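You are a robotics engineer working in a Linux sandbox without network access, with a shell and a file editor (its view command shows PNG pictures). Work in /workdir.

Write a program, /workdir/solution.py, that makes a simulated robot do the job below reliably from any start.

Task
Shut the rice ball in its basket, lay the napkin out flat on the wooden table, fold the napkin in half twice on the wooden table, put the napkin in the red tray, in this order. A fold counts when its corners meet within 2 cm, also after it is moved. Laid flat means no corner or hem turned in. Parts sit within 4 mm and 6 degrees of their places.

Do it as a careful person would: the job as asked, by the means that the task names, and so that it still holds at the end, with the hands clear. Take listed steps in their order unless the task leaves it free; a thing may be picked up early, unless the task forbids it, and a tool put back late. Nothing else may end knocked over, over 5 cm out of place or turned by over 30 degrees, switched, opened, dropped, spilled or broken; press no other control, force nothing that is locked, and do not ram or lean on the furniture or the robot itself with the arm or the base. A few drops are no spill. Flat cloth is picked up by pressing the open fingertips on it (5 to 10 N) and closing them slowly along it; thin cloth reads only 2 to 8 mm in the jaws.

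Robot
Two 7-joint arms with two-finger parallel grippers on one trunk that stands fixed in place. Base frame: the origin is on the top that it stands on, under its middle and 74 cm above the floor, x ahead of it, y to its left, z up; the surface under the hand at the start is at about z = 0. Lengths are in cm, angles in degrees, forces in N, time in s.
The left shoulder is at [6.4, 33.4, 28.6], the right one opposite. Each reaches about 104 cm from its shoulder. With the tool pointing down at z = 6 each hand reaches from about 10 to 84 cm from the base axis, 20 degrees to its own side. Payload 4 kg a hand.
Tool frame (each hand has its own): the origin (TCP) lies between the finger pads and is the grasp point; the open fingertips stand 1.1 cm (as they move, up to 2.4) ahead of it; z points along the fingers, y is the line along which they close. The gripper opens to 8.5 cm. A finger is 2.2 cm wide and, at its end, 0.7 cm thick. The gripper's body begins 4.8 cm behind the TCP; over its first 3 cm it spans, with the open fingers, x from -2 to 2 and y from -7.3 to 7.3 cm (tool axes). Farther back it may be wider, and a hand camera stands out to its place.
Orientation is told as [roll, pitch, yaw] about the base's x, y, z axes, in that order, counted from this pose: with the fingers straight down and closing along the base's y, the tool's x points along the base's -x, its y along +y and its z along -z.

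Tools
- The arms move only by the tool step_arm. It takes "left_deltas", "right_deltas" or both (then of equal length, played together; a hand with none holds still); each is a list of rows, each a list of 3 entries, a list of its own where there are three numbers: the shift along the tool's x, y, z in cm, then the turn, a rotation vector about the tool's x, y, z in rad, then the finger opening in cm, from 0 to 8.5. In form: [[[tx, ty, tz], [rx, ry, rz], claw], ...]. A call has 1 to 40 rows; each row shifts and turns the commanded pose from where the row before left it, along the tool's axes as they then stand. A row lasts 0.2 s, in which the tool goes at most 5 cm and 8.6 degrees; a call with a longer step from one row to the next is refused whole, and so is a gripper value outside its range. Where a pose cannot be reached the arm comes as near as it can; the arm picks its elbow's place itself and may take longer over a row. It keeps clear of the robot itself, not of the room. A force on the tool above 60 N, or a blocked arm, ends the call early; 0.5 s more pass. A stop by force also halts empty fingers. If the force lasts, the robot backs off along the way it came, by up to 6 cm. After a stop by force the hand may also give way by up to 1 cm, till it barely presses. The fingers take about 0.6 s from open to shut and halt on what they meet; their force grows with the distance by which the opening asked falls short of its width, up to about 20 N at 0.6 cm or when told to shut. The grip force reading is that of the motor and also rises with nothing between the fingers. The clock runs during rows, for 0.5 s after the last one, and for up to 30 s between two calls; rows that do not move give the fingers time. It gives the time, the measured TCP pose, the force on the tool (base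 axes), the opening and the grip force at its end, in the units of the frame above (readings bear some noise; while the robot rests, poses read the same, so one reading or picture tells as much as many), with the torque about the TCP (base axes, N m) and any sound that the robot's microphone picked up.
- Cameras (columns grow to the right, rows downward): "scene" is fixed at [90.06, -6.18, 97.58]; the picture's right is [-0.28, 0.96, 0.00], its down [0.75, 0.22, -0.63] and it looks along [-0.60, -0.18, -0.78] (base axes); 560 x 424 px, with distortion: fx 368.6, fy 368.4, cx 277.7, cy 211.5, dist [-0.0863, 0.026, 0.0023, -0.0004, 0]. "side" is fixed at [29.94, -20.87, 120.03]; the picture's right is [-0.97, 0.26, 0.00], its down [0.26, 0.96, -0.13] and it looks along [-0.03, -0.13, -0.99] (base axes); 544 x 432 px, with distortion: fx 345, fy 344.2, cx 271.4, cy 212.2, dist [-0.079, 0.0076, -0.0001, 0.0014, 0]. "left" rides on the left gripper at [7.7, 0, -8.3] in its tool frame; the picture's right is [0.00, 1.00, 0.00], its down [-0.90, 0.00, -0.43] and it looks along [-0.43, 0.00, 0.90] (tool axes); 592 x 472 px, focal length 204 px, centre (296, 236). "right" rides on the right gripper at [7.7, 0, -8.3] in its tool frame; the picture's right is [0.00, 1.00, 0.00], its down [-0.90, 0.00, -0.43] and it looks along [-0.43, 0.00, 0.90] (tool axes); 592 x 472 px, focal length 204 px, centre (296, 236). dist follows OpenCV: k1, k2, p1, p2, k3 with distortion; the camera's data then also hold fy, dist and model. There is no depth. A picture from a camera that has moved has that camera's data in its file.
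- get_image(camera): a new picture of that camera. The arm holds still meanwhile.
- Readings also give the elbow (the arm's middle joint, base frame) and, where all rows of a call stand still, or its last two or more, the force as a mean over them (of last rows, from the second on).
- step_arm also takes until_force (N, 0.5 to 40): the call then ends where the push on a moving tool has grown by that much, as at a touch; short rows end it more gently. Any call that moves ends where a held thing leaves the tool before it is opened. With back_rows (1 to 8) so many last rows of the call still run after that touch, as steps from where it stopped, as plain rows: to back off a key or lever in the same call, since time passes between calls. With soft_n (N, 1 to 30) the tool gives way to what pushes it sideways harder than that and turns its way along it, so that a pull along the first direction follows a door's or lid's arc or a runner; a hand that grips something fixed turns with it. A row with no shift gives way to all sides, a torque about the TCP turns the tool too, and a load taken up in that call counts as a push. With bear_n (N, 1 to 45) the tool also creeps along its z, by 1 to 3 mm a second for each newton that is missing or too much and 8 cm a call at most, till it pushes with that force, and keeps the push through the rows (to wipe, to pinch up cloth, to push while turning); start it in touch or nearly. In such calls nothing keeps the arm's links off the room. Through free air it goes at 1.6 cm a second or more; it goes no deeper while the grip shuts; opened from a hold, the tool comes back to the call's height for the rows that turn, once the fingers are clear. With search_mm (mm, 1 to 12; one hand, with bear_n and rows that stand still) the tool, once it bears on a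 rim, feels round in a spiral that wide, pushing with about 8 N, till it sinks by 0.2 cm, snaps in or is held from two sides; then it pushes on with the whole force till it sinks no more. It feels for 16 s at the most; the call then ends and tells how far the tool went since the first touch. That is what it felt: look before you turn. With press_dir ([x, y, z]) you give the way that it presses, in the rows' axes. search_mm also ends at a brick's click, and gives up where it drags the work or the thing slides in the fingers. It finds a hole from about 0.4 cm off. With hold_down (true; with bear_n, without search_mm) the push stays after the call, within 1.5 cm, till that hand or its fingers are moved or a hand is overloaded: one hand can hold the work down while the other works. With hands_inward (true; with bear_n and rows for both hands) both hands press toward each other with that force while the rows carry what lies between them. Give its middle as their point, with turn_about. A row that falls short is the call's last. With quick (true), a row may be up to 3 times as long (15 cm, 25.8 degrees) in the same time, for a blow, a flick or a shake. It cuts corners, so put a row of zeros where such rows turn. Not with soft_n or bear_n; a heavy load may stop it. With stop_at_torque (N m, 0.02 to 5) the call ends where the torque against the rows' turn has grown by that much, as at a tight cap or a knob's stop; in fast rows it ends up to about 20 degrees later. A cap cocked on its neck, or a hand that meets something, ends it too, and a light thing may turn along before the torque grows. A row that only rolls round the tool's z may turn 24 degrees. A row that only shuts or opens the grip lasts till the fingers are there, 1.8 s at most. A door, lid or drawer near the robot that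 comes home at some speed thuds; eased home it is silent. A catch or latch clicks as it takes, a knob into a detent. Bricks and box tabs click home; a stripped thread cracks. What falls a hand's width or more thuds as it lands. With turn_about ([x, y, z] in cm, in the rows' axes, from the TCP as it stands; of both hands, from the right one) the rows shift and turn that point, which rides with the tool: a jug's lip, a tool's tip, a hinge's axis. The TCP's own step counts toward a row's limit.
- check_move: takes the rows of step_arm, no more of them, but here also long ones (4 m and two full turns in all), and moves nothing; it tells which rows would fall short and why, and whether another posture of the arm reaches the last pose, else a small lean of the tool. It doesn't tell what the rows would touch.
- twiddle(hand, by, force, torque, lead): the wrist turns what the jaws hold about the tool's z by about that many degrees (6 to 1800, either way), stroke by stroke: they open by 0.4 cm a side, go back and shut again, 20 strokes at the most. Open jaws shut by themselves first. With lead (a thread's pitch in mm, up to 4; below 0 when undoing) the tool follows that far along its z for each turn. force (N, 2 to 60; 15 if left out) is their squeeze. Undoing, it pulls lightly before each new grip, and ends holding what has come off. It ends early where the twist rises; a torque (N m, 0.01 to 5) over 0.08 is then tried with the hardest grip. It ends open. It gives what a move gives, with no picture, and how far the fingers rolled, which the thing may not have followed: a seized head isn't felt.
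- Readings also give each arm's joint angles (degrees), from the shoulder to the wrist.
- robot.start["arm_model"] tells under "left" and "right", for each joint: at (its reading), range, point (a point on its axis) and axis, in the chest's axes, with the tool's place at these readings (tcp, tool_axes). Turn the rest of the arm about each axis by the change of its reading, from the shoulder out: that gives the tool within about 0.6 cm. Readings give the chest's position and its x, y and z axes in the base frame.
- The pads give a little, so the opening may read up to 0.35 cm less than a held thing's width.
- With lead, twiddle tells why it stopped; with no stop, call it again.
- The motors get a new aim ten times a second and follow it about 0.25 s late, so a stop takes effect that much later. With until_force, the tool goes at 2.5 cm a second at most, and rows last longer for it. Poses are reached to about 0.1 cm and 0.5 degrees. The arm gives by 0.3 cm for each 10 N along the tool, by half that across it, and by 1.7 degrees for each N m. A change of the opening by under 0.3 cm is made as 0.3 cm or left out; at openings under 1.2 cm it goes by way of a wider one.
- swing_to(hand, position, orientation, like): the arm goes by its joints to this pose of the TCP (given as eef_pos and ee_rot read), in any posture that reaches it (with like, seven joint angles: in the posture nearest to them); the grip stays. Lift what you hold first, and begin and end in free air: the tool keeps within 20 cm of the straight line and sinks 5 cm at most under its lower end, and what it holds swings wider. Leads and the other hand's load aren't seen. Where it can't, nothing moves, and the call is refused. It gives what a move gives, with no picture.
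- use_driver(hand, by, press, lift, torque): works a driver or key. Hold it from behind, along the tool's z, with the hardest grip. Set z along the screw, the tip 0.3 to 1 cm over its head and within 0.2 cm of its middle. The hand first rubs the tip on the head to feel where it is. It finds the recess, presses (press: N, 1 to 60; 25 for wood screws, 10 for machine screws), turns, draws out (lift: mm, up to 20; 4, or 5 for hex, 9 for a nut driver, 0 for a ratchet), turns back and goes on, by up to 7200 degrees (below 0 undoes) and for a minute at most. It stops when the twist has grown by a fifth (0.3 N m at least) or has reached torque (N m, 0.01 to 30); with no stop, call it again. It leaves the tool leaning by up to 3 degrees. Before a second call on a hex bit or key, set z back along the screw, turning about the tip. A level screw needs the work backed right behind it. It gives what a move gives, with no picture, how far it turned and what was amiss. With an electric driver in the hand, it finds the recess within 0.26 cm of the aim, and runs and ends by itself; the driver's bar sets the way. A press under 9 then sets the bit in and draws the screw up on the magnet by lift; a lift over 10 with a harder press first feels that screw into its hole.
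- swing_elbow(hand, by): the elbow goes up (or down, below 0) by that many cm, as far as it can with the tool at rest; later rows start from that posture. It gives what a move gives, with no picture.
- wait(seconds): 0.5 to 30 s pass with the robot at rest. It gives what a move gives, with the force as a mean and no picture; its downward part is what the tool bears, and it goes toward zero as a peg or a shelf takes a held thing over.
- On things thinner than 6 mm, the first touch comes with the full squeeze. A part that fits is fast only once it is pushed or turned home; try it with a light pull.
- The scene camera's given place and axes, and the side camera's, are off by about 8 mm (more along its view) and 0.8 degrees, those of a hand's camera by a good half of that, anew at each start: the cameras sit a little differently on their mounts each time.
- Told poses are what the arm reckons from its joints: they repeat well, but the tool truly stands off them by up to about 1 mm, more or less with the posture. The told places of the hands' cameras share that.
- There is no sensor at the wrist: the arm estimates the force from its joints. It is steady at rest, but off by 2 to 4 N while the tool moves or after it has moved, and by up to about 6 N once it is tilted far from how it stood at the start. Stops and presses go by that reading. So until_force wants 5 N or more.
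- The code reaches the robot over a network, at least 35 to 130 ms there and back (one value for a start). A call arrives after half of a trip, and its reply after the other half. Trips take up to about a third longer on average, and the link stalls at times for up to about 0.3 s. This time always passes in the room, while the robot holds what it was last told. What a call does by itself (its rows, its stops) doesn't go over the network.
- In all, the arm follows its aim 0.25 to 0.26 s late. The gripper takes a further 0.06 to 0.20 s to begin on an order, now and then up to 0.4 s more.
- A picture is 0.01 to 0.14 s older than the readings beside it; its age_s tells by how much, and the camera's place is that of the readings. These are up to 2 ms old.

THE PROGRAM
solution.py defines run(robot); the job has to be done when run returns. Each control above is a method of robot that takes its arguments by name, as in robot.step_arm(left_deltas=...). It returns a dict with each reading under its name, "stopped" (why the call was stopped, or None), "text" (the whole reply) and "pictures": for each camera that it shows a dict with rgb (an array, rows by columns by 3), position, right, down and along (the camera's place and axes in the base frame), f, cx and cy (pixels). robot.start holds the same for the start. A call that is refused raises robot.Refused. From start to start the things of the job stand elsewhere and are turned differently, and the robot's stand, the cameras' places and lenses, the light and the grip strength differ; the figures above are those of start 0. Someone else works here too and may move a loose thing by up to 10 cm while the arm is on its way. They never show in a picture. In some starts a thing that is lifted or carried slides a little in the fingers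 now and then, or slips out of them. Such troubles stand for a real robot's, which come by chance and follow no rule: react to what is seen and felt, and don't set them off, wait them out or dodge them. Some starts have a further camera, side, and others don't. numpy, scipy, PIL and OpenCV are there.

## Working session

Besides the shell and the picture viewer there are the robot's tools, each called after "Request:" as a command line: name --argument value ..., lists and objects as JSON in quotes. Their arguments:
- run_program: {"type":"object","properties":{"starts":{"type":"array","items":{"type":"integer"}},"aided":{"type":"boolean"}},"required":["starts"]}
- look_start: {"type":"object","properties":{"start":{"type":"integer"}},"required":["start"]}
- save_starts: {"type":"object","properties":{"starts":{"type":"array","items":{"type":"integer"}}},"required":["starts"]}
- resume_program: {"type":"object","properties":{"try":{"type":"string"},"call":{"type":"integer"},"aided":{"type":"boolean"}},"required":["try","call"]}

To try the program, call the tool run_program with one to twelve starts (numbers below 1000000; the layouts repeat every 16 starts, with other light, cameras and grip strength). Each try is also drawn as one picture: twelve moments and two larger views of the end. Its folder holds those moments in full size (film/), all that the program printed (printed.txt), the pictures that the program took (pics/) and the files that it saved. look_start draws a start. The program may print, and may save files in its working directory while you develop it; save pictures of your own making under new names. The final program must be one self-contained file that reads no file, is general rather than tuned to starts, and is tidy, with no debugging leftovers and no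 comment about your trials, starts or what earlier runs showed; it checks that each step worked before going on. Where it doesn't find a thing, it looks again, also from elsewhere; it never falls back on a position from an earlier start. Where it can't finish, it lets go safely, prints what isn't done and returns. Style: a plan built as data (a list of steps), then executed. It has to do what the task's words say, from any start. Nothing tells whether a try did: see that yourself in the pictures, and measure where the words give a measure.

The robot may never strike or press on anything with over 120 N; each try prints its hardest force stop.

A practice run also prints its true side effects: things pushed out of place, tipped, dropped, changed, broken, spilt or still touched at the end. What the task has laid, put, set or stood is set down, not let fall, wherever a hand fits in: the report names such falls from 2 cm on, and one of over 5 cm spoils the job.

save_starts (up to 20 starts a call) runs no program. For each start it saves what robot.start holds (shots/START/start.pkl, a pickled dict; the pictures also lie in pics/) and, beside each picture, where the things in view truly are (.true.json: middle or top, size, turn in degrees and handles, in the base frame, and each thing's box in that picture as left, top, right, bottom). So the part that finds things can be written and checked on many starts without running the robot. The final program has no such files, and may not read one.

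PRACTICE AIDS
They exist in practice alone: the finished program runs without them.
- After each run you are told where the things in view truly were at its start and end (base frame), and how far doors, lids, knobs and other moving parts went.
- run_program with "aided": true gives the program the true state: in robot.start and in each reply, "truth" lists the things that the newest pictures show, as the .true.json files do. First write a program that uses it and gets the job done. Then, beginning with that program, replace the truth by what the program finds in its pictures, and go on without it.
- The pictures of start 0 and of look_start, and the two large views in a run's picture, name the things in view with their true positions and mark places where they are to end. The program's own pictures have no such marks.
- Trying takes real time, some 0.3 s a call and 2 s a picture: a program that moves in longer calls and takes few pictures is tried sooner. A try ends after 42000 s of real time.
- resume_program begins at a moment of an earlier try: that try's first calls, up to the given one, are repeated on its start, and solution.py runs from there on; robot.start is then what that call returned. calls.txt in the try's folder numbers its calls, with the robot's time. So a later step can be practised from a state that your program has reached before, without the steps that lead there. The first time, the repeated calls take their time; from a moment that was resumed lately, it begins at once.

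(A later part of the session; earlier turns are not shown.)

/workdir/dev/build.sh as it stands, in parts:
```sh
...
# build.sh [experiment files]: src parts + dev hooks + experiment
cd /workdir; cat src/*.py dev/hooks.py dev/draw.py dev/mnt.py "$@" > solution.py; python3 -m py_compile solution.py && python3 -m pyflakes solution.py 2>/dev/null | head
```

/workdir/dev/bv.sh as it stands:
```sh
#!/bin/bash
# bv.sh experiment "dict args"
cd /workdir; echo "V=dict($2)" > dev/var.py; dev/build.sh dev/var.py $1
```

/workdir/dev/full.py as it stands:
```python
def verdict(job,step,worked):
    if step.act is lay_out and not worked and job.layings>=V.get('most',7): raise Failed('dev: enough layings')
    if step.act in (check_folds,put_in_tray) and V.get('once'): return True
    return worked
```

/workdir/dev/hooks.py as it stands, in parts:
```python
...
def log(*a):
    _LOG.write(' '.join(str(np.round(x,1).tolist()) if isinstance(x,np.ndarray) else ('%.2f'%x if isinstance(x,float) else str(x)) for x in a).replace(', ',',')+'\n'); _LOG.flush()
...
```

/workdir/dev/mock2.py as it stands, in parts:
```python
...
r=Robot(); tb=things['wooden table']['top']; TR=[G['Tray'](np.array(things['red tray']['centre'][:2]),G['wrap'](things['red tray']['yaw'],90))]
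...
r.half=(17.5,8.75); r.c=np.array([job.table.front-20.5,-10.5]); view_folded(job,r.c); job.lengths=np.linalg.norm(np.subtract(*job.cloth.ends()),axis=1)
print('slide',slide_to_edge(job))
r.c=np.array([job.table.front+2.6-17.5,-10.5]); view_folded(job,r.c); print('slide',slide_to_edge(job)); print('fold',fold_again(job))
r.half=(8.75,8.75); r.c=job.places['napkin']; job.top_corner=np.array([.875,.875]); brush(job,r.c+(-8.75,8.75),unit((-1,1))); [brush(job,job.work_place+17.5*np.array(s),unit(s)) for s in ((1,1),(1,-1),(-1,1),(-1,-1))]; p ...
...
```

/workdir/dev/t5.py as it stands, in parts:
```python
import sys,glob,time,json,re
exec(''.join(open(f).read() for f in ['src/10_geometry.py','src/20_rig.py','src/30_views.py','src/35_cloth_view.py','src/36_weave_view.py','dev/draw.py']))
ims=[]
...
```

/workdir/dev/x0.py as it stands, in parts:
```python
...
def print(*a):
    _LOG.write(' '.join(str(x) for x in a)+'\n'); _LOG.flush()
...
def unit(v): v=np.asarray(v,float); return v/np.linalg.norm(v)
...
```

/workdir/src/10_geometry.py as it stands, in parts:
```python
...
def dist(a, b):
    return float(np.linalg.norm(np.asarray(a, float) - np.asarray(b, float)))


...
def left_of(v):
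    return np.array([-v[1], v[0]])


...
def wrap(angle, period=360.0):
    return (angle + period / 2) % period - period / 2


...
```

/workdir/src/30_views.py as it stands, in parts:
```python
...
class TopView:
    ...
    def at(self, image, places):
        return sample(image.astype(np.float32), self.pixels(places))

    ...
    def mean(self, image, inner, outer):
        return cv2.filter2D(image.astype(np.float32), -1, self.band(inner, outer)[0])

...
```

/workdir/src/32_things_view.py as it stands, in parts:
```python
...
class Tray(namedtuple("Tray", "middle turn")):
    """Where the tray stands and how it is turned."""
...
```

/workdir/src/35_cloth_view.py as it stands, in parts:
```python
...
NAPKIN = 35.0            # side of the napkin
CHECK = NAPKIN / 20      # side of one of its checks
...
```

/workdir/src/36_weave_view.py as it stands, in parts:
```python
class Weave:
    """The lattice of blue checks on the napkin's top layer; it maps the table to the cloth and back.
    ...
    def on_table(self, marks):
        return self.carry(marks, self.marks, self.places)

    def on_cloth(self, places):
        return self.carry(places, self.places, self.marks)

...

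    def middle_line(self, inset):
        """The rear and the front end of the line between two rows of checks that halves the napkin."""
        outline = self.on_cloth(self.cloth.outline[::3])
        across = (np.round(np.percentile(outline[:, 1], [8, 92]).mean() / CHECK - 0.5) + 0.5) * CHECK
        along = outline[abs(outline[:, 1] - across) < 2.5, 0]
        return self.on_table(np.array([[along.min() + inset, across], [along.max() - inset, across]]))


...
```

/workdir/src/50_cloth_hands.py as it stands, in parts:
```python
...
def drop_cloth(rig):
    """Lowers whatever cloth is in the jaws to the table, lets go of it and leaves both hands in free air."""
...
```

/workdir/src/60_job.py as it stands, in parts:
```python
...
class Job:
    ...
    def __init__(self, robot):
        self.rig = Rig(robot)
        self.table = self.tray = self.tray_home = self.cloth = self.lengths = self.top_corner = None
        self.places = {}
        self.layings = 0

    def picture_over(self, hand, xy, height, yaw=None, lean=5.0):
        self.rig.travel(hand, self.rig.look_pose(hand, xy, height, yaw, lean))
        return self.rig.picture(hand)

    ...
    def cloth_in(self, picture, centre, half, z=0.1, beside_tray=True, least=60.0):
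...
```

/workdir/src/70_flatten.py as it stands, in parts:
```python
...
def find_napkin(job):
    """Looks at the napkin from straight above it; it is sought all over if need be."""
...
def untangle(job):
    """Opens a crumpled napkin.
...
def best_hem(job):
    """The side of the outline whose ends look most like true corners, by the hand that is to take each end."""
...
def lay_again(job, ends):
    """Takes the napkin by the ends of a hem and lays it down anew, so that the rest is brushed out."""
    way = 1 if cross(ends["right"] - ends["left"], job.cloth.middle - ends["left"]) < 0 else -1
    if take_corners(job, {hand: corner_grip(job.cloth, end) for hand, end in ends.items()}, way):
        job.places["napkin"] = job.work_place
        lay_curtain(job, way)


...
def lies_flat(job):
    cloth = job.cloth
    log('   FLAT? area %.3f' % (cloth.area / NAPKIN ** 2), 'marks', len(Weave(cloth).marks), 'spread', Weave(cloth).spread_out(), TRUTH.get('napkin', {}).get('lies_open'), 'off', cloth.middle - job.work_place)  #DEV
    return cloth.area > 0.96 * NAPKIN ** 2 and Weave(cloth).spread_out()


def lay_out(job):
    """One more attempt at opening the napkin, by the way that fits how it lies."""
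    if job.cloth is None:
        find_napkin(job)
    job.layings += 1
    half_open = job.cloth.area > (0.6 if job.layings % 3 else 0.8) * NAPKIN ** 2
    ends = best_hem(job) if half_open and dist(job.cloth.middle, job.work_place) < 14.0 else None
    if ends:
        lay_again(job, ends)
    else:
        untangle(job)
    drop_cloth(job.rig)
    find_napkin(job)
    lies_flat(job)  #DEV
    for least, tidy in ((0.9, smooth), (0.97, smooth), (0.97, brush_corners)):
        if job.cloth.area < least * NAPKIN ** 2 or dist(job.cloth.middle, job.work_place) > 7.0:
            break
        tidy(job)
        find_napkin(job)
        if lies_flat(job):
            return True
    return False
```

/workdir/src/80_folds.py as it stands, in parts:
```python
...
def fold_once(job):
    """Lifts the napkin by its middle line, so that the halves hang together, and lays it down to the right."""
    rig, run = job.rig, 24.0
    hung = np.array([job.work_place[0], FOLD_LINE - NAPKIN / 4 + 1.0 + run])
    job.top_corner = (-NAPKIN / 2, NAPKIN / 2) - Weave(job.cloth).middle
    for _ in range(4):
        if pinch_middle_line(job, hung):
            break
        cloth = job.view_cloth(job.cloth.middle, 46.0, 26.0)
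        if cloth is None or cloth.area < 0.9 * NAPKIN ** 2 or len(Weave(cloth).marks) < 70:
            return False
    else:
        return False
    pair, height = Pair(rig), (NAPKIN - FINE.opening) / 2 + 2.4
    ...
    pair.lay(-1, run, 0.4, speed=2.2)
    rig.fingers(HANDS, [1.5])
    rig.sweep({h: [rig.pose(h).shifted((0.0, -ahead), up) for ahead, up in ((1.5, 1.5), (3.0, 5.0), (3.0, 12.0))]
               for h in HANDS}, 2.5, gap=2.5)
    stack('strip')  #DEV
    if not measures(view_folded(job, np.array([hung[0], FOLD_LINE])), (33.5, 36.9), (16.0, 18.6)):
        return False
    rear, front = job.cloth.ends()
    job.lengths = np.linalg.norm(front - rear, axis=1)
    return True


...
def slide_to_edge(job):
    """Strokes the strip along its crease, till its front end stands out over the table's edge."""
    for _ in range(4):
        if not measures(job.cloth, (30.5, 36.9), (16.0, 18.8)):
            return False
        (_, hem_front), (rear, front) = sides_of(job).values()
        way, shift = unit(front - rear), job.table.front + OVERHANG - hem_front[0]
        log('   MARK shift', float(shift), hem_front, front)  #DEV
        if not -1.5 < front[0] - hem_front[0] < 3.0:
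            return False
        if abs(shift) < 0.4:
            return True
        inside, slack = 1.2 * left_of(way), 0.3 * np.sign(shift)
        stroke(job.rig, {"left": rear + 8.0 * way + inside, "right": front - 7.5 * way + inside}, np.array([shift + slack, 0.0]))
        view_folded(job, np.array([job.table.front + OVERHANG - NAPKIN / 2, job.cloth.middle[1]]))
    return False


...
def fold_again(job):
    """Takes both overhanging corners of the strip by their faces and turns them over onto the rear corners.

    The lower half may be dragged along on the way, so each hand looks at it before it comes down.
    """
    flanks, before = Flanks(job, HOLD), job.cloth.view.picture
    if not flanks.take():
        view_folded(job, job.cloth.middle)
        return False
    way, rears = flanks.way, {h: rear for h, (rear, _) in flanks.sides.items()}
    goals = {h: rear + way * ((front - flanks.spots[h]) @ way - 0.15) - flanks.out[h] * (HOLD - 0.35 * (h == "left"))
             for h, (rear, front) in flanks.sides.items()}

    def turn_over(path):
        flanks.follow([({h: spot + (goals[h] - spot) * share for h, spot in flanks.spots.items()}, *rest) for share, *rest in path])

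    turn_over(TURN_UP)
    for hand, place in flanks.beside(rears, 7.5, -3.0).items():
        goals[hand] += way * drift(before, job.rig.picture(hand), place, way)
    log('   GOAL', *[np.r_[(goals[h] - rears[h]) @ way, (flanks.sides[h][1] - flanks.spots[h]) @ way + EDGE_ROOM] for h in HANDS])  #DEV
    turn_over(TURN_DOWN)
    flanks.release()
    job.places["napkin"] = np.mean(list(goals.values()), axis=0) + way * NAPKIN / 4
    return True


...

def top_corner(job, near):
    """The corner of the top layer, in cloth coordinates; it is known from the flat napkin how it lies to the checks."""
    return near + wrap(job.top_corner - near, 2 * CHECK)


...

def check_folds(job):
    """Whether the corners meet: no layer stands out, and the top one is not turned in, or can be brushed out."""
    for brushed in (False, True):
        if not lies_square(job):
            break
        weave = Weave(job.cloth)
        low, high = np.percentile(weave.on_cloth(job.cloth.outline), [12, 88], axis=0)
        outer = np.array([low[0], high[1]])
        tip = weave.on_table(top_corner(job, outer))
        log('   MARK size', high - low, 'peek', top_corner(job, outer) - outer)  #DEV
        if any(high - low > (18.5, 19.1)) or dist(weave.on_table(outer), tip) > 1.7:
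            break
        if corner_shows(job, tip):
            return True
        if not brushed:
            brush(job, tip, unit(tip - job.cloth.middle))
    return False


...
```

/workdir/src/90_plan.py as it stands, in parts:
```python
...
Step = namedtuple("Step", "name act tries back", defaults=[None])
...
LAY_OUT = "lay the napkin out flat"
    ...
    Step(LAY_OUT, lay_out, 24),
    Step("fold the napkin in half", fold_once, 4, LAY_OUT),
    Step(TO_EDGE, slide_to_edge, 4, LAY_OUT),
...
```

View /workdir/v/a.png

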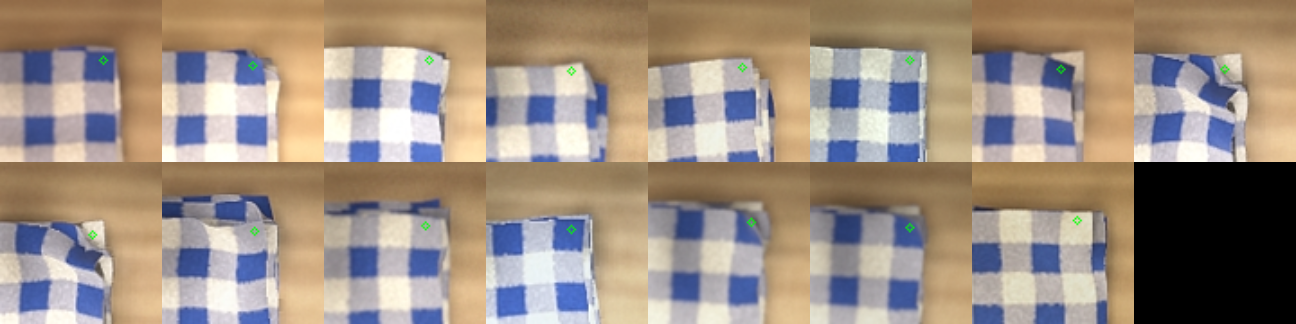

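```bash
cd /workdir && cp -r src v/src_075 && python3 - <<'EOF'
def sub(f,a,b):
    s=open(f).read(); assert s.count(a)==1,(f,a,s.count(a)); open(f,'w').write(s.replace(a,b))
F='src/36_weave_view.py'
sub(F,'''    def middle_line(self, inset):
''','''    def corner_whole(self, corner, signs):
        """Whether the check at a corner, which points along the signs, has its own colour and no edge running across it."""
        view, out = self.cloth.view, unit(signs)
        line = corner - np.outer(np.arange(0.65, 1.9, 0.1), out)
        strips = [self.on_table(line + aside * left_of(out)) for aside in np.arange(-0.25, 0.3, 0.1)]
        shade = np.log(view.at(view.light, strips)).mean(0)
        own, twin = view.at(view.warmth, self.on_table(np.array([line[2], corner - 2.5 * CHECK * np.array(signs)])))
        log('   MARK corner', signs, 'hue %.2f steep %.2f' % (own - twin, abs(shade[3:] - shade[:-3]).max()), corner_truth(self.on_table(corner)))  #DEV
        return abs(own - twin) < 0.3 and abs(shade[3:] - shade[:-3]).max() < 0.13

    def middle_line(self, inset):
''')
F='src/70_flatten.py'
a=open(F).read(); i=a.index('def lay_out(job)')
a=a[:i]+'''def tidy_up(job):
    """Lets go of the napkin and, if it lies open, smooths it; tells whether it then lies flat."""
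    drop_cloth(job.rig)
    find_napkin(job)
    lies_flat(job)  #DEV
    for least, tidy in ((0.9, smooth), (0.97, smooth), (0.97, brush_corners)):
        if job.cloth.area < least * NAPKIN ** 2 or dist(job.cloth.middle, job.work_place) > 7.0:
            break
        tidy(job)
        find_napkin(job)
        if lies_flat(job):
            job.phase = Weave(job.cloth).middle
            return True
    return False


def lay_out(job):
    """One more attempt at opening the napkin, by the way that fits how it lies."""
    if job.cloth is None:
        find_napkin(job)
    job.layings += 1
    half_open = job.cloth.area > (0.6 if job.layings % 3 else 0.8) * NAPKIN ** 2
    ends = best_hem(job) if half_open and dist(job.cloth.middle, job.work_place) < 14.0 else None
    if ends:
        lay_again(job, ends)
    else:
        untangle(job)
    return tidy_up(job)


def corner_near(job, mark):
    """In cloth coordinates, the top layer's corner near a mark; the flat napkin showed how its corners lie to the checks."""
    return mark + wrap(job.phase - mark, 2 * CHECK)


def corner_shows(job, tip, signs, outside=0.0):
    """Looks closely whether a corner of the top layer is turned in or, if it looks from outside, stands up."""
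    picture = job.picture_over("right", tip + outside * unit(signs), 22.0, 270.0)
    cloth = job.cloth_in(picture, tip, 12.0, 0.4, least=12.0)
    weave = cloth and Weave(cloth)
    return bool(weave and len(weave.marks) >= 4 and weave.corner_whole(corner_near(job, weave.on_cloth(tip)), signs))


def choose_top_corner(job):
    """The front right corner will end on top; while it stands up, the napkin is laid again, turned by a quarter."""
    while job.spare_turns:
        weave, (rear, front) = Weave(job.cloth), job.cloth.ends()
        if corner_shows(job, weave.on_table(weave.middle + (NAPKIN / 2, -NAPKIN / 2)), (1, -1), 8.0):
            break
        job.spare_turns -= 1
        lay_again(job, {"left": front[0], "right": rear[0]})
        if not tidy_up(job):
            return False
    return True
'''
open(F,'w').write(a)
F='src/80_folds.py'
sub(F,'''    job.top_corner = (-NAPKIN / 2, NAPKIN / 2) - Weave(job.cloth).middle
''','')
a=open(F).read(); i=a.index('def top_corner'); k=a.index('def check_folds')
a=a[:i]+a[k:]
a=a.replace('top_corner(job, outer)','corner_near(job, outer)').replace('if corner_shows(job, tip):','if corner_shows(job, tip, (-1, 1)):')
open(F,'w').write(a)
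sub(F,'''    job.lengths = np.linalg.norm(front - rear, axis=1)
    return True
''','''    job.lengths = np.linalg.norm(front - rear, axis=1)
    return corner_shows(job, front[0], (1, 1), -9.0)
''')
sub(F,'(30.5, 36.9)','(29.0, 36.9)')
sub(F,'''    job.places["napkin"] = np.mean(list(goals.values()), axis=0) + way * NAPKIN / 4
''','''    job.places["napkin"], job.phase = np.mean(list(goals.values()), axis=0) + way * NAPKIN / 4, -job.phase
''')
sub('src/60_job.py','self.top_corner = None','self.phase = None')
sub('src/60_job.py','self.layings = 0','self.layings, self.spare_turns = 0, 4')
sub('src/90_plan.py','''    Step("fold the napkin in half", fold_once''','''    Step("see that the corner that will be on top lies flat", choose_top_corner, 5, LAY_OUT),
    Step("fold the napkin in half", fold_once''')
open('dev/hooks.py','a').write('''def corner_truth(p):
    c=own(); return np.array([np.r_[x[:2]-p,x[2]] for x in c if dist(x[:2],p)<6])
''')
for f in ('dev/from.py','dev/mock2.py'):
    s=open(f).read().replace('job.top_corner','job.phase'); open(f,'w').write(s)
s=open('dev/mock2.py').read().replace("print('slide',slide_to_edge(job))\n","job.phase=np.array([.875,.875]); print('slide',slide_to_edge(job))\n",1)
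s+="r.half=(17.5,17.5); r.c=job.work_place; TR[0]=job.tray=Tray(job.tray_place,0.); find_napkin(job); print('choose',choose_top_corner(job),job.spare_turns); job.phase=job.phase+1.75; print('choose',choose_top_corner(job),job.spare_turns); print(corner_shows(job,r.c+17.5,(1,1),-9.))\n"
open('dev/mock2.py','w').write(s)
EOF
dev/bv.sh dev/full.py "most=16"; for i in 0 11; do timeout 280 python3 dev/mock2.py $i 2>&1 | grep -v -E "WRIST STOP|^swing" | tail -16 | cut -c1-200 | tr '\n' ';'; grep "MARK corner" /tmp/mock/log.txt | cut -c1-70; done
```

```text
slide False;slide False;fold True;check False;turn True;edge True;bring True;tray True;clear False;choose True 4;choose True 4;False;   MARK corner (1,-1) hue 0.00 steep 0.00 [[-0.0,-0.0,0.1]]
   MARK corner (1,-1) hue -0.00 steep 0.00 [[1.7,-1.6,0.1]]
   MARK corner (1,1) hue 0.48 steep 0.00 [[-1.4,-1.6,0.1]]
slide False;slide False;fold True;check False;turn True;edge True;bring True;tray True;clear False;choose True 4;choose True 4;False;   MARK corner (1,-1) hue 0.00 steep 0.00 [[-0.0,-0.0,0.1]]
   MARK corner (1,-1) hue -0.00 steep 0.00 [[1.7,-1.6,0.1]]
   MARK corner (1,1) hue 0.48 steep 0.00 [[-1.4,-1.6,0.1]]
```

```bash
cd /workdir && sed -i 's/tip + outside \* unit(signs), 22.0, 270.0)/tip + outside * unit(signs), 22.0, 225.0)/; s/(1, 1), -9.0)/(1, 1), -8.0)/' src/70_flatten.py src/80_folds.py && dev/bv.sh dev/full.py "most=16"; timeout 280 python3 dev/mock2.py 0 2>&1 | grep -v -E "WRIST STOP|^swing" | tail -16 | cut -c1-200 | tr '\n' ';'
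```

```text
slide False;slide False;fold True;check False;turn True;edge True;bring True;tray True;clear False;choose True 4;choose True 4;False;
```

Request:
run_program --starts '[196,197,198,199,200,201,202,203,204,205,206,207]' --aided true

```text
start 196: the program ran to its end; ended at 494 s after 249 calls; force stops 0; side effects: none; picture: runs/076_start196/film.png
truly, at the start (base frame, cm): rice basket middle [45.1, -48.1, 4.0], turned -150.0 degrees; sticky rice ball middle [50.7, -67.6, 3.2], turned 161.0 degrees; woven lid middle [36.2, -75.2, 3.6], turned -65.0 degrees; napkin middle [14.9, -74.9, 1.8], its own corners [[19.9, -73.4, 0.1], [23.1, -81.4, 1.1], [11.8, -81.0, 0.1], [7.8, -62.1, 0.1]], 28% lying open; wooden table top [16.5, -22.5, 0.0], turned -90.0 degrees; rice tray top [36.0, -0.3, 0.4], turned 78.0 degrees; red tray middle [36.0, -0.3, 1.0], turned 78.0 degrees; rice board middle [46.0, -71.7, 0.5], turned 74.0 degrees
truly, at the end (base frame, cm): rice basket middle [45.2, -48.1, 4.0], turned -150.0 degrees; sticky rice ball middle [45.1, -48.0, 5.6], turned 155.0 degrees; woven lid middle [45.2, -48.1, 7.6], turned -68.0 degrees; napkin middle [37.3, -1.2, 0.7], its own corners [[46.6, 6.2, 0.7], [46.3, 6.6, 0.9], [46.4, 6.2, 1.0], [46.7, 6.4, 0.5]], 26% lying open; wooden table top [16.5, -22.5, 0.0], turned -90.0 degrees; rice tray top [35.7, -0.2, 0.4], turned 79.0 degrees; red tray middle [35.7, -0.2, 1.0], turned 79.0 degrees; rice board middle [46.0, -71.7, 0.5], turned 74.0 degrees
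Done.

start 197: the program ran to its end; ended at 479 s after 239 calls; force stops 0; side effects: none; picture: runs/076_start197/film.png
truly, at the start (base frame, cm): rice basket middle [50.1, -52.0, 4.0], turned 79.0 degrees; sticky rice ball middle [44.7, -42.6, 2.2], turned 94.0 degrees; woven lid middle [44.7, -75.7, 4.0], turned -74.0 degrees; napkin middle [19.8, -77.2, 1.8], its own corners [[23.5, -72.8, 0.1], [30.3, -80.8, 1.0], [21.9, -85.2, 0.1], [5.3, -68.8, 0.1]], 34% lying open; wooden table top [16.5, -22.5, 0.0], turned -90.0 degrees; rice tray top [33.1, 2.3, 0.4], turned 67.0 degrees; rice board middle [43.1, -69.9, 0.5], turned 85.0 degrees; red tray middle [33.1, 2.3, 1.0], turned 67.0 degrees
truly, at the end (base frame, cm): rice basket middle [50.3, -52.1, 4.0], turned 79.0 degrees; sticky rice ball middle [50.4, -52.0, 5.6], turned 96.0 degrees; woven lid middle [50.4, -52.1, 7.6], turned -73.0 degrees; napkin middle [34.7, 2.2, 0.9], its own corners [[44.3, 7.1, 0.6], [44.5, 7.5, 1.0], [45.0, 7.2, 1.0], [43.9, 7.2, 0.5]], 25% lying open; wooden table top [16.5, -22.5, 0.0], turned -90.0 degrees; rice tray top [32.8, 2.7, 0.4], turned 67.0 degrees; red tray middle [32.8, 2.7, 1.0], turned 67.0 degrees; rice board middle [43.1, -70.0, 0.5], turned 85.0 degrees
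Done.

start 198: the program ran to its end; ended at 44 s after 25 calls; force stops 0; side effects: none; picture: runs/076_start198/film.png
truly, at the start (base frame, cm): rice basket middle [46.8, -57.5, 4.0], turned 9.0 degrees; sticky rice ball middle [45.7, -91.1, 2.7], turned 2.0 degrees; woven lid middle [34.7, -87.6, 3.5], turned 172.0 degrees; napkin middle [17.7, -86.9, 1.8], its own corners [[21.8, -85.5, 0.1], [27.7, -91.3, 1.3], [16.7, -94.3, 0.1], [7.3, -73.9, 0.1]], 34% lying open; wooden table top [16.5, -27.5, 0.0], turned -90.0 degrees; rice tray top [37.0, -2.8, 0.4], turned 107.0 degrees; red tray middle [37.0, -2.8, 1.0], turned 107.0 degrees
truly, at the end (base frame, cm): rice basket middle [46.8, -57.5, 4.0], turned 9.0 degrees; sticky rice ball middle [45.7, -91.1, 2.7], turned 2.0 degrees; woven lid middle [34.7, -87.6, 3.5], turned 172.0 degrees; napkin middle [17.7, -86.9, 1.8], its own corners [[21.8, -85.5, 0.1], [27.7, -91.3, 1.3], [16.7, -94.3, 0.1], [7.3, -73.9, 0.1]], 34% lying open; wooden table top [16.5, -27.5, 0.0], turned -90.0 degrees; rice tray top [37.0, -2.8, 0.4], turned 107.0 degrees; red tray middle [37.0, -2.8, 1.0], turned 107.0 degrees
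Not done (the rice ball is not to be seen): put the rice ball in the basket; put the lid on the basket; see that the tray is empty; slide the tray aside; lay the napkin out flat; see that the corner that will be on top lies flat; fold the napkin in half; slide the napkin's end over the table's edge; fold the napkin in half again; check both folds; turn the napkin's open side to the front; slide that side over the table's edge; bring the tray; put the napkin in the tray; slide the tray back.

start 199: the program ran to its end; ended at 821 s after 402 calls; force stops 0; side effects: none; picture: runs/076_start199/film.png
truly, at the start (base frame, cm): rice basket middle [46.9, -50.3, 4.0], turned -159.0 degrees; sticky rice ball middle [43.5, -64.8, 3.2], turned -84.0 degrees; woven lid middle [37.5, -82.7, 3.6], turned 156.0 degrees; napkin middle [11.8, -75.6, 1.5], its own corners [[15.7, -74.7, 0.1], [19.6, -83.1, 0.9], [7.6, -87.1, 0.1], [5.1, -62.4, 0.1]], 31% lying open; wooden table top [16.5, -22.5, 0.0], turned -90.0 degrees; rice tray top [33.0, 5.8, 0.4], turned 71.0 degrees; red tray middle [33.0, 5.8, 1.0], turned 71.0 degrees; rice board middle [44.2, -73.2, 0.5], turned 76.0 degrees
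truly, at the end (base frame, cm): rice basket middle [47.0, -50.3, 4.0], turned -159.0 degrees; sticky rice ball middle [47.2, -50.1, 5.6], turned -85.0 degrees; woven lid middle [47.1, -50.3, 7.6], turned 161.0 degrees; napkin middle [35.5, 4.6, 0.8], its own corners [[44.9, 10.6, 0.9], [45.0, 10.1, 0.9], [45.2, 10.4, 0.8], [44.4, 10.1, 0.5]], 24% lying open; wooden table top [16.5, -22.5, 0.0], turned -90.0 degrees; rice tray top [32.9, 5.5, 0.4], turned 71.0 degrees; red tray middle [32.9, 5.5, 1.0], turned 71.0 degrees; rice board middle [44.2, -73.2, 0.5], turned 76.0 degrees
Done.

start 200: the program ran to its end; ended at 502 s after 247 calls; force stops 0; side effects: none; picture: runs/076_start200/film.png
truly, at the start (base frame, cm): rice basket middle [43.1, -49.0, 4.0], turned 123.0 degrees; sticky rice ball middle [48.7, -63.7, 3.2], turned 20.0 degrees; woven lid middle [40.3, -83.8, 3.6], turned 51.0 degrees; napkin middle [21.2, -77.9, 1.6], its own corners [[25.7, -77.8, 0.1], [26.7, -87.9, 1.8], [17.1, -89.8, 0.1], [12.7, -62.8, 0.3]], 36% lying open; wooden table top [16.5, -22.5, 0.0], turned -90.0 degrees; rice tray top [35.8, 3.7, 0.4], turned 58.0 degrees; rice board middle [43.3, -70.4, 0.5], turned 82.0 degrees; red tray middle [35.8, 3.7, 1.0], turned 58.0 degrees
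truly, at the end (base frame, cm): rice basket middle [43.2, -49.1, 4.0], turned 123.0 degrees; sticky rice ball middle [43.1, -49.3, 5.6], turned 21.0 degrees; woven lid middle [43.1, -49.1, 7.6], turned 50.0 degrees; napkin middle [37.1, 3.4, 1.0], its own corners [[48.1, 8.0, 0.9], [48.3, 5.8, 0.5], [48.7, 6.2, 0.8], [48.0, 6.8, 0.7]], 26% lying open; wooden table top [16.5, -22.5, 0.0], turned -90.0 degrees; rice tray top [35.6, 3.8, 0.4], turned 59.0 degrees; red tray middle [35.6, 3.8, 1.0], turned 59.0 degrees; rice board middle [43.3, -70.4, 0.5], turned 82.0 degrees
Done.

start 201: the program ran to its end; ended at 789 s after 382 calls; force stops 0; side effects: none; picture: runs/076_start201/film.png
truly, at the start (base frame, cm): rice basket middle [47.6, -50.3, 4.0], turned 71.0 degrees; sticky rice ball middle [34.3, -62.6, 2.8], turned 140.0 degrees; woven lid middle [42.9, -81.6, 3.7], turned -61.0 degrees; napkin middle [22.9, -78.9, 1.9], its own corners [[25.2, -76.0, 0.1], [30.4, -81.4, 0.1], [21.3, -89.6, 0.1], [10.5, -69.2, 0.1]], 33% lying open; wooden table top [16.5, -22.5, 0.0], turned -90.0 degrees; rice tray top [39.4, 4.1, 0.4], turned 102.0 degrees; rice board middle [41.2, -69.9, 0.5], turned 90.0 degrees; red tray middle [39.4, 4.1, 1.0], turned 102.0 degrees
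truly, at the end (base frame, cm): rice basket middle [47.7, -50.3, 4.0], turned 71.0 degrees; sticky rice ball middle [48.7, -50.5, 5.6], turned 144.0 degrees; woven lid middle [47.7, -50.4, 7.6], turned -61.0 degrees; napkin middle [40.5, 4.1, 1.0], its own corners [[46.2, 13.2, 1.7], [46.2, 13.5, 1.2], [45.7, 14.4, 0.8], [45.3, 14.4, 0.5]], 25% lying open; wooden table top [16.5, -22.5, 0.0], turned -90.0 degrees; rice tray top [39.0, 4.2, 0.4], turned 102.0 degrees; red tray middle [39.0, 4.2, 1.0], turned 102.0 degrees; rice board middle [41.2, -69.8, 0.5], turned 90.0 degrees
Done.

start 202: the program ran to its end; ended at 474 s after 236 calls; force stops 0; side effects: none; picture: runs/076_start202/film.png
truly, at the start (base frame, cm): rice basket middle [46.6, -53.7, 4.0], turned -172.0 degrees; sticky rice ball middle [38.7, -68.2, 2.3], turned -171.0 degrees; woven lid middle [38.1, -87.2, 3.6], turned -131.0 degrees; napkin middle [19.4, -83.9, 1.7], its own corners [[22.5, -81.3, 0.1], [30.0, -86.2, 1.6], [20.4, -93.1, 0.1], [5.0, -76.0, 0.1]], 32% lying open; wooden table top [16.5, -27.5, 0.0], turned -90.0 degrees; rice tray top [39.9, -0.4, 0.4], turned 92.0 degrees; red tray middle [39.9, -0.4, 1.0], turned 92.0 degrees
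truly, at the end (base frame, cm): rice basket middle [46.7, -53.2, 4.0], turned -172.0 degrees; sticky rice ball middle [46.5, -53.1, 5.6], turned -171.0 degrees; woven lid middle [46.7, -53.3, 7.6], turned -132.0 degrees; napkin middle [41.6, 0.4, 0.8], its own corners [[47.4, 8.6, 0.5], [48.9, 8.8, 0.6], [49.1, 8.9, 1.4], [48.7, 8.8, 1.6]], 25% lying open; wooden table top [16.5, -27.5, 0.0], turned -90.0 degrees; rice tray top [39.7, -0.7, 0.4], turned 92.0 degrees; red tray middle [39.7, -0.7, 1.0], turned 92.0 degrees
Done.

start 203: the program ran to its end; ended at 525 s after 256 calls; force stops 0; side effects: none; picture: runs/076_start203/film.png
truly, at the start (base frame, cm): rice basket middle [43.1, -51.7, 4.0], turned 162.0 degrees; sticky rice ball middle [46.4, -71.5, 2.2], turned 29.0 degrees; woven lid middle [33.0, -87.1, 3.6], turned -70.0 degrees; napkin middle [10.0, -80.6, 1.8], its own corners [[14.1, -78.3, 0.1], [18.7, -86.1, 0.8], [10.6, -91.1, 0.1], [-2.4, -70.8, 0.1]], 28% lying open; wooden table top [11.5, -27.5, 0.0], turned -90.0 degrees; rice tray top [31.5, -5.9, 0.4], turned 81.0 degrees; red tray middle [31.5, -5.9, 1.0], turned 81.0 degrees; rice board middle [38.7, -76.8, 0.5], turned 96.0 degrees
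truly, at the end (base frame, cm): rice basket middle [43.1, -51.6, 4.0], turned 162.0 degrees; sticky rice ball middle [42.5, -51.6, 5.6], turned 31.0 degrees; woven lid middle [43.0, -51.5, 7.6], turned -71.0 degrees; napkin middle [33.4, -6.0, 0.9], its own corners [[41.5, 1.2, 1.0], [42.5, 0.8, 1.3], [43.1, -0.9, 1.1], [41.2, 1.4, 0.5]], 24% lying open; wooden table top [11.5, -27.5, 0.0], turned -90.0 degrees; rice tray top [31.3, -5.7, 0.4], turned 81.0 degrees; red tray middle [31.3, -5.7, 1.0], turned 81.0 degrees
Done.

start 204: the program ran to its end; ended at 1235 s after 596 calls; force stops 0; side effects: none; picture: runs/076_start204/film.png
truly, at the start (base frame, cm): rice basket middle [50.2, -47.3, 4.0], turned -20.0 degrees; sticky rice ball middle [38.7, -60.2, 2.9], turned 66.0 degrees; woven lid middle [41.2, -76.9, 3.6], turned 2.0 degrees; napkin middle [16.6, -79.9, 1.7], its own corners [[21.2, -77.9, 0.1], [23.6, -87.3, 1.8], [14.1, -89.0, 0.1], [4.7, -68.6, 0.4]], 31% lying open; wooden table top [16.5, -22.5, 0.0], turned -90.0 degrees; rice tray top [38.4, 3.4, 0.4], turned 89.0 degrees; red tray middle [38.4, 3.4, 1.0], turned 89.0 degrees; rice board middle [46.2, -66.9, 0.5], turned 96.0 degrees
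truly, at the end (base frame, cm): rice basket middle [50.6, -47.2, 4.0], turned -17.0 degrees; sticky rice ball middle [51.3, -46.9, 5.6], turned 62.0 degrees; woven lid middle [50.6, -47.3, 7.6], turned 1.0 degrees; napkin middle [40.0, 4.4, 1.0], its own corners [[46.9, 12.1, 2.1], [48.0, 11.4, 2.6], [46.6, 12.3, 0.5], [48.1, 12.5, 1.5]], 26% lying open; wooden table top [16.5, -22.5, 0.0], turned -90.0 degrees; rice tray top [38.2, 3.5, 0.4], turned 89.0 degrees; red tray middle [38.2, 3.5, 1.0], turned 89.0 degrees; rice board middle [46.2, -66.9, 0.5], turned 96.0 degrees
Done.

start 205: the program ran to its end; ended at 641 s after 309 calls; force stops 0; side effects: none; picture: runs/076_start205/film.png
truly, at the start (base frame, cm): rice basket middle [44.1, -49.5, 4.0], turned 44.0 degrees; sticky rice ball middle [35.6, -70.7, 2.2], turned 14.0 degrees; woven lid middle [48.5, -80.7, 3.7], turned -70.0 degrees; napkin middle [17.0, -73.2, 1.7], its own corners [[20.6, -71.5, 0.1], [27.1, -75.1, 1.2], [15.2, -84.8, 0.1], [4.3, -62.5, 0.1]], 33% lying open; wooden table top [16.5, -22.5, 0.0], turned -90.0 degrees; rice tray top [35.5, 1.9, 0.4], turned 101.0 degrees; red tray middle [35.5, 1.9, 1.0], turned 101.0 degrees
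truly, at the end (base frame, cm): rice basket middle [44.1, -49.5, 4.0], turned 44.0 degrees; sticky rice ball middle [44.2, -49.3, 5.6], turned 11.0 degrees; woven lid middle [44.2, -49.4, 7.6], turned -76.0 degrees; napkin middle [36.6, 2.9, 0.8], its own corners [[42.2, 12.6, 0.8], [43.6, 11.0, 0.7], [43.7, 11.5, 0.6], [43.3, 12.4, 0.6]], 25% lying open; wooden table top [16.5, -22.5, 0.0], turned -90.0 degrees; rice tray top [35.2, 1.9, 0.4], turned 100.0 degrees; red tray middle [35.2, 1.9, 1.0], turned 100.0 degrees; rice board middle [45.5, -70.0, 0.5], turned 90.0 degrees
Done.

start 206: the program ran to its end; ended at 595 s after 287 calls; force stops 0; side effects: none; picture: runs/076_start206/film.png
truly, at the start (base frame, cm): rice basket middle [44.6, -47.0, 4.0], turned -78.0 degrees; sticky rice ball middle [39.0, -59.2, 2.2], turned 13.0 degrees; woven lid middle [41.6, -77.0, 3.8], turned -23.0 degrees; napkin middle [15.9, -76.6, 1.7], its own corners [[21.6, -75.3, 0.9], [22.4, -84.8, 1.0], [11.9, -87.3, 0.1], [10.2, -61.2, 0.1]], 34% lying open; wooden table top [16.5, -22.5, 0.0], turned -90.0 degrees; rice tray top [36.5, 2.0, 0.4], turned 79.0 degrees; red tray middle [36.5, 2.0, 1.0], turned 79.0 degrees; rice board middle [47.3, -70.3, 0.5], turned 86.0 degrees
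truly, at the end (base frame, cm): rice basket middle [44.6, -47.0, 4.0], turned -78.0 degrees; sticky rice ball middle [44.4, -46.9, 5.6], turned 12.0 degrees; woven lid middle [44.7, -47.1, 7.6], turned -28.0 degrees; napkin middle [37.3, 2.5, 0.6], its own corners [[46.5, 10.0, 0.9], [46.9, 9.2, 0.8], [47.0, 8.7, 1.0], [47.0, 9.8, 0.5]], 26% lying open; wooden table top [16.5, -22.5, 0.0], turned -90.0 degrees; rice tray top [35.9, 2.5, 0.4], turned 80.0 degrees; red tray middle [35.9, 2.5, 1.0], turned 80.0 degrees; rice board middle [47.3, -70.3, 0.5], turned 86.0 degrees
Done.

start 207: the program ran to its end; ended at 543 s after 260 calls; force stops 0; side effects: none; picture: runs/076_start207/film.png
truly, at the start (base frame, cm): rice basket middle [50.4, -50.7, 4.0], turned 79.0 degrees; sticky rice ball middle [34.5, -63.5, 3.2], turned -32.0 degrees; woven lid middle [35.6, -81.6, 3.6], turned -128.0 degrees; napkin middle [12.5, -75.2, 1.7], its own corners [[17.6, -72.9, 0.1], [19.6, -83.6, 1.8], [6.5, -83.6, 0.1], [2.1, -63.6, 0.2]], 32% lying open; wooden table top [16.5, -22.5, 0.0], turned -90.0 degrees; rice tray top [38.1, 1.3, 0.4], turned 91.0 degrees; red tray middle [38.1, 1.3, 1.0], turned 91.0 degrees
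truly, at the end (base frame, cm): rice basket middle [50.9, -50.9, 4.0], turned 81.0 degrees; sticky rice ball middle [50.8, -51.2, 5.6], turned -30.0 degrees; woven lid middle [50.9, -51.0, 7.6], turned -130.0 degrees; napkin middle [39.3, 2.6, 0.8], its own corners [[47.5, 10.4, 0.7], [47.2, 10.7, 0.5], [46.2, 11.2, 0.6], [47.7, 9.1, 0.5]], 25% lying open; wooden table top [16.5, -22.5, 0.0], turned -90.0 degrees; rice tray top [37.9, 1.6, 0.4], turned 91.0 degrees; red tray middle [37.9, 1.6, 1.0], turned 91.0 degrees; rice board middle [41.0, -71.1, 0.5], turned 103.0 degrees
Done.
```

```bash
cd /workdir && ls runs | tail -15 && wc -l src/* && python3 dev/t31.py 076 2>&1 | tail -40
```

```text
075_start193
075_start194
075_start195
076_start196
076_start197
076_start198
076_start199
076_start200
076_start201
076_start202
076_start203
076_start204
076_start205
076_start206
076_start207
   90 src/10_geometry.py
  267 src/20_rig.py
  155 src/30_views.py
  122 src/32_things_view.py
   93 src/35_cloth_view.py
  125 src/36_weave_view.py
  148 src/50_cloth_hands.py
  149 src/60_job.py
  183 src/65_basket.py
  301 src/70_flatten.py
  354 src/80_folds.py
   64 src/90_plan.py
 2051 total
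196 c3 z2.1 c0 z0.8 c1 z0.1 c2 z0.5 | strip (-0.5 -0.2 z1.0) (-0.4 -0.1 z0.1) | end 0.3/z0.1 0.3/z0.6 0.1/z0.6 0.1/z0.9 = 0.9
197 c3 z0.1 c0 z0.9 c1 z0.3 c2 z0.5 | strip (-0.3 -0.1 z1.1) (-0.1  0.1 z0.8) | end 0.2/z0.1 0.5/z0.5 0.2/z0.6 0.8/z0.5 = 1.3
199 c3 z1.6 c0 z1.4 c1 z0.7 c2 z0.1 | strip ( 0.5 -0.4 z1.3) ( 1.3 -0.4 z1.2) | end 0.3/z0.1 0.3/z0.5 0.5/z0.7 1.0/z0.1 = 1.6
200 c1 z0.1 c2 z1.6 c3 z0.4 c0 z1.0 | strip ( 0.3 -0.2 z2.0) ( 1.7 -0.1 z1.0) | end 0.2/z0.1 0.5/z0.6 0.8/z0.6 0.6/z0.7 = 1.3
201 c3 z1.0 c2 z0.1 c1 z0.1 c0 z0.2 | strip ( 0.2 -0.3 z0.4) ( 0.4  0.1 z0.2) | end 0.5/z0.1 0.6/z0.1 0.7/z0.9 0.6/z1.5 = 1.8
202 c0 z1.5 c1 z0.1 c2 z0.1 c3 z0.1 | strip ( 0.1 -0.8 z0.4) (-0.1 -0.2 z0.1) | end 0.4/z0.1 0.4/z0.2 0.3/z0.6 0.4/z0.7 = 0.9
203 c3 z0.7 c0 z1.0 c1 z0.1 c2 z1.2 | strip (-0.9 -0.1 z1.2) (-0.2 -0.2 z0.1) | end 0.7/z0.1 0.3/z0.4 0.7/z0.3 0.4/z1.8 = 2.0
204 c0 z0.6 c3 z1.2 c2 z0.1 c1 z0.2 | strip (-0.1  0.6 z1.7) ( 1.1  0.0 z0.2) | end 0.9/z0.1 0.5/z1.2 1.1/z1.0 0.5/z1.3 = 2.1
204 c2 z2.0 c3 z0.1 c0 z0.1 c1 z1.1 | strip (-0.6  0.4 z0.3) (-0.2 -0.6 z2.4) | end 0.7/z0.1 0.3/z0.2 1.5/z0.8 0.3/z1.3 = 2.1
205 c0 z0.1 c3 z0.1 c2 z0.1 c1 z0.1 | strip (-0.1  0.5 z0.2) (-0.3 -0.3 z0.2) | end 0.8/z0.4 0.4/z0.4 0.5/z0.3 0.7/z0.5 = 1.4
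206 c2 z0.1 c3 z0.7 c0 z0.9 c1 z1.5 | strip (35.7 -0.2 z0.2) (35.0  0.1 z1.4) | end 0.3/z0.9 0.3/z0.1 0.5/z0.3 0.8/z0.4 = 1.2
207 c2 z0.1 c1 z0.8 c0 z0.1 c3 z0.1 | strip (-0.8 -0.5 z0.6) (-0.8 -0.7 z0.1) | end 0.8/z0.2 0.2/z0.2 0.3/z0.9 0.9/z0.9 = 1.8
```

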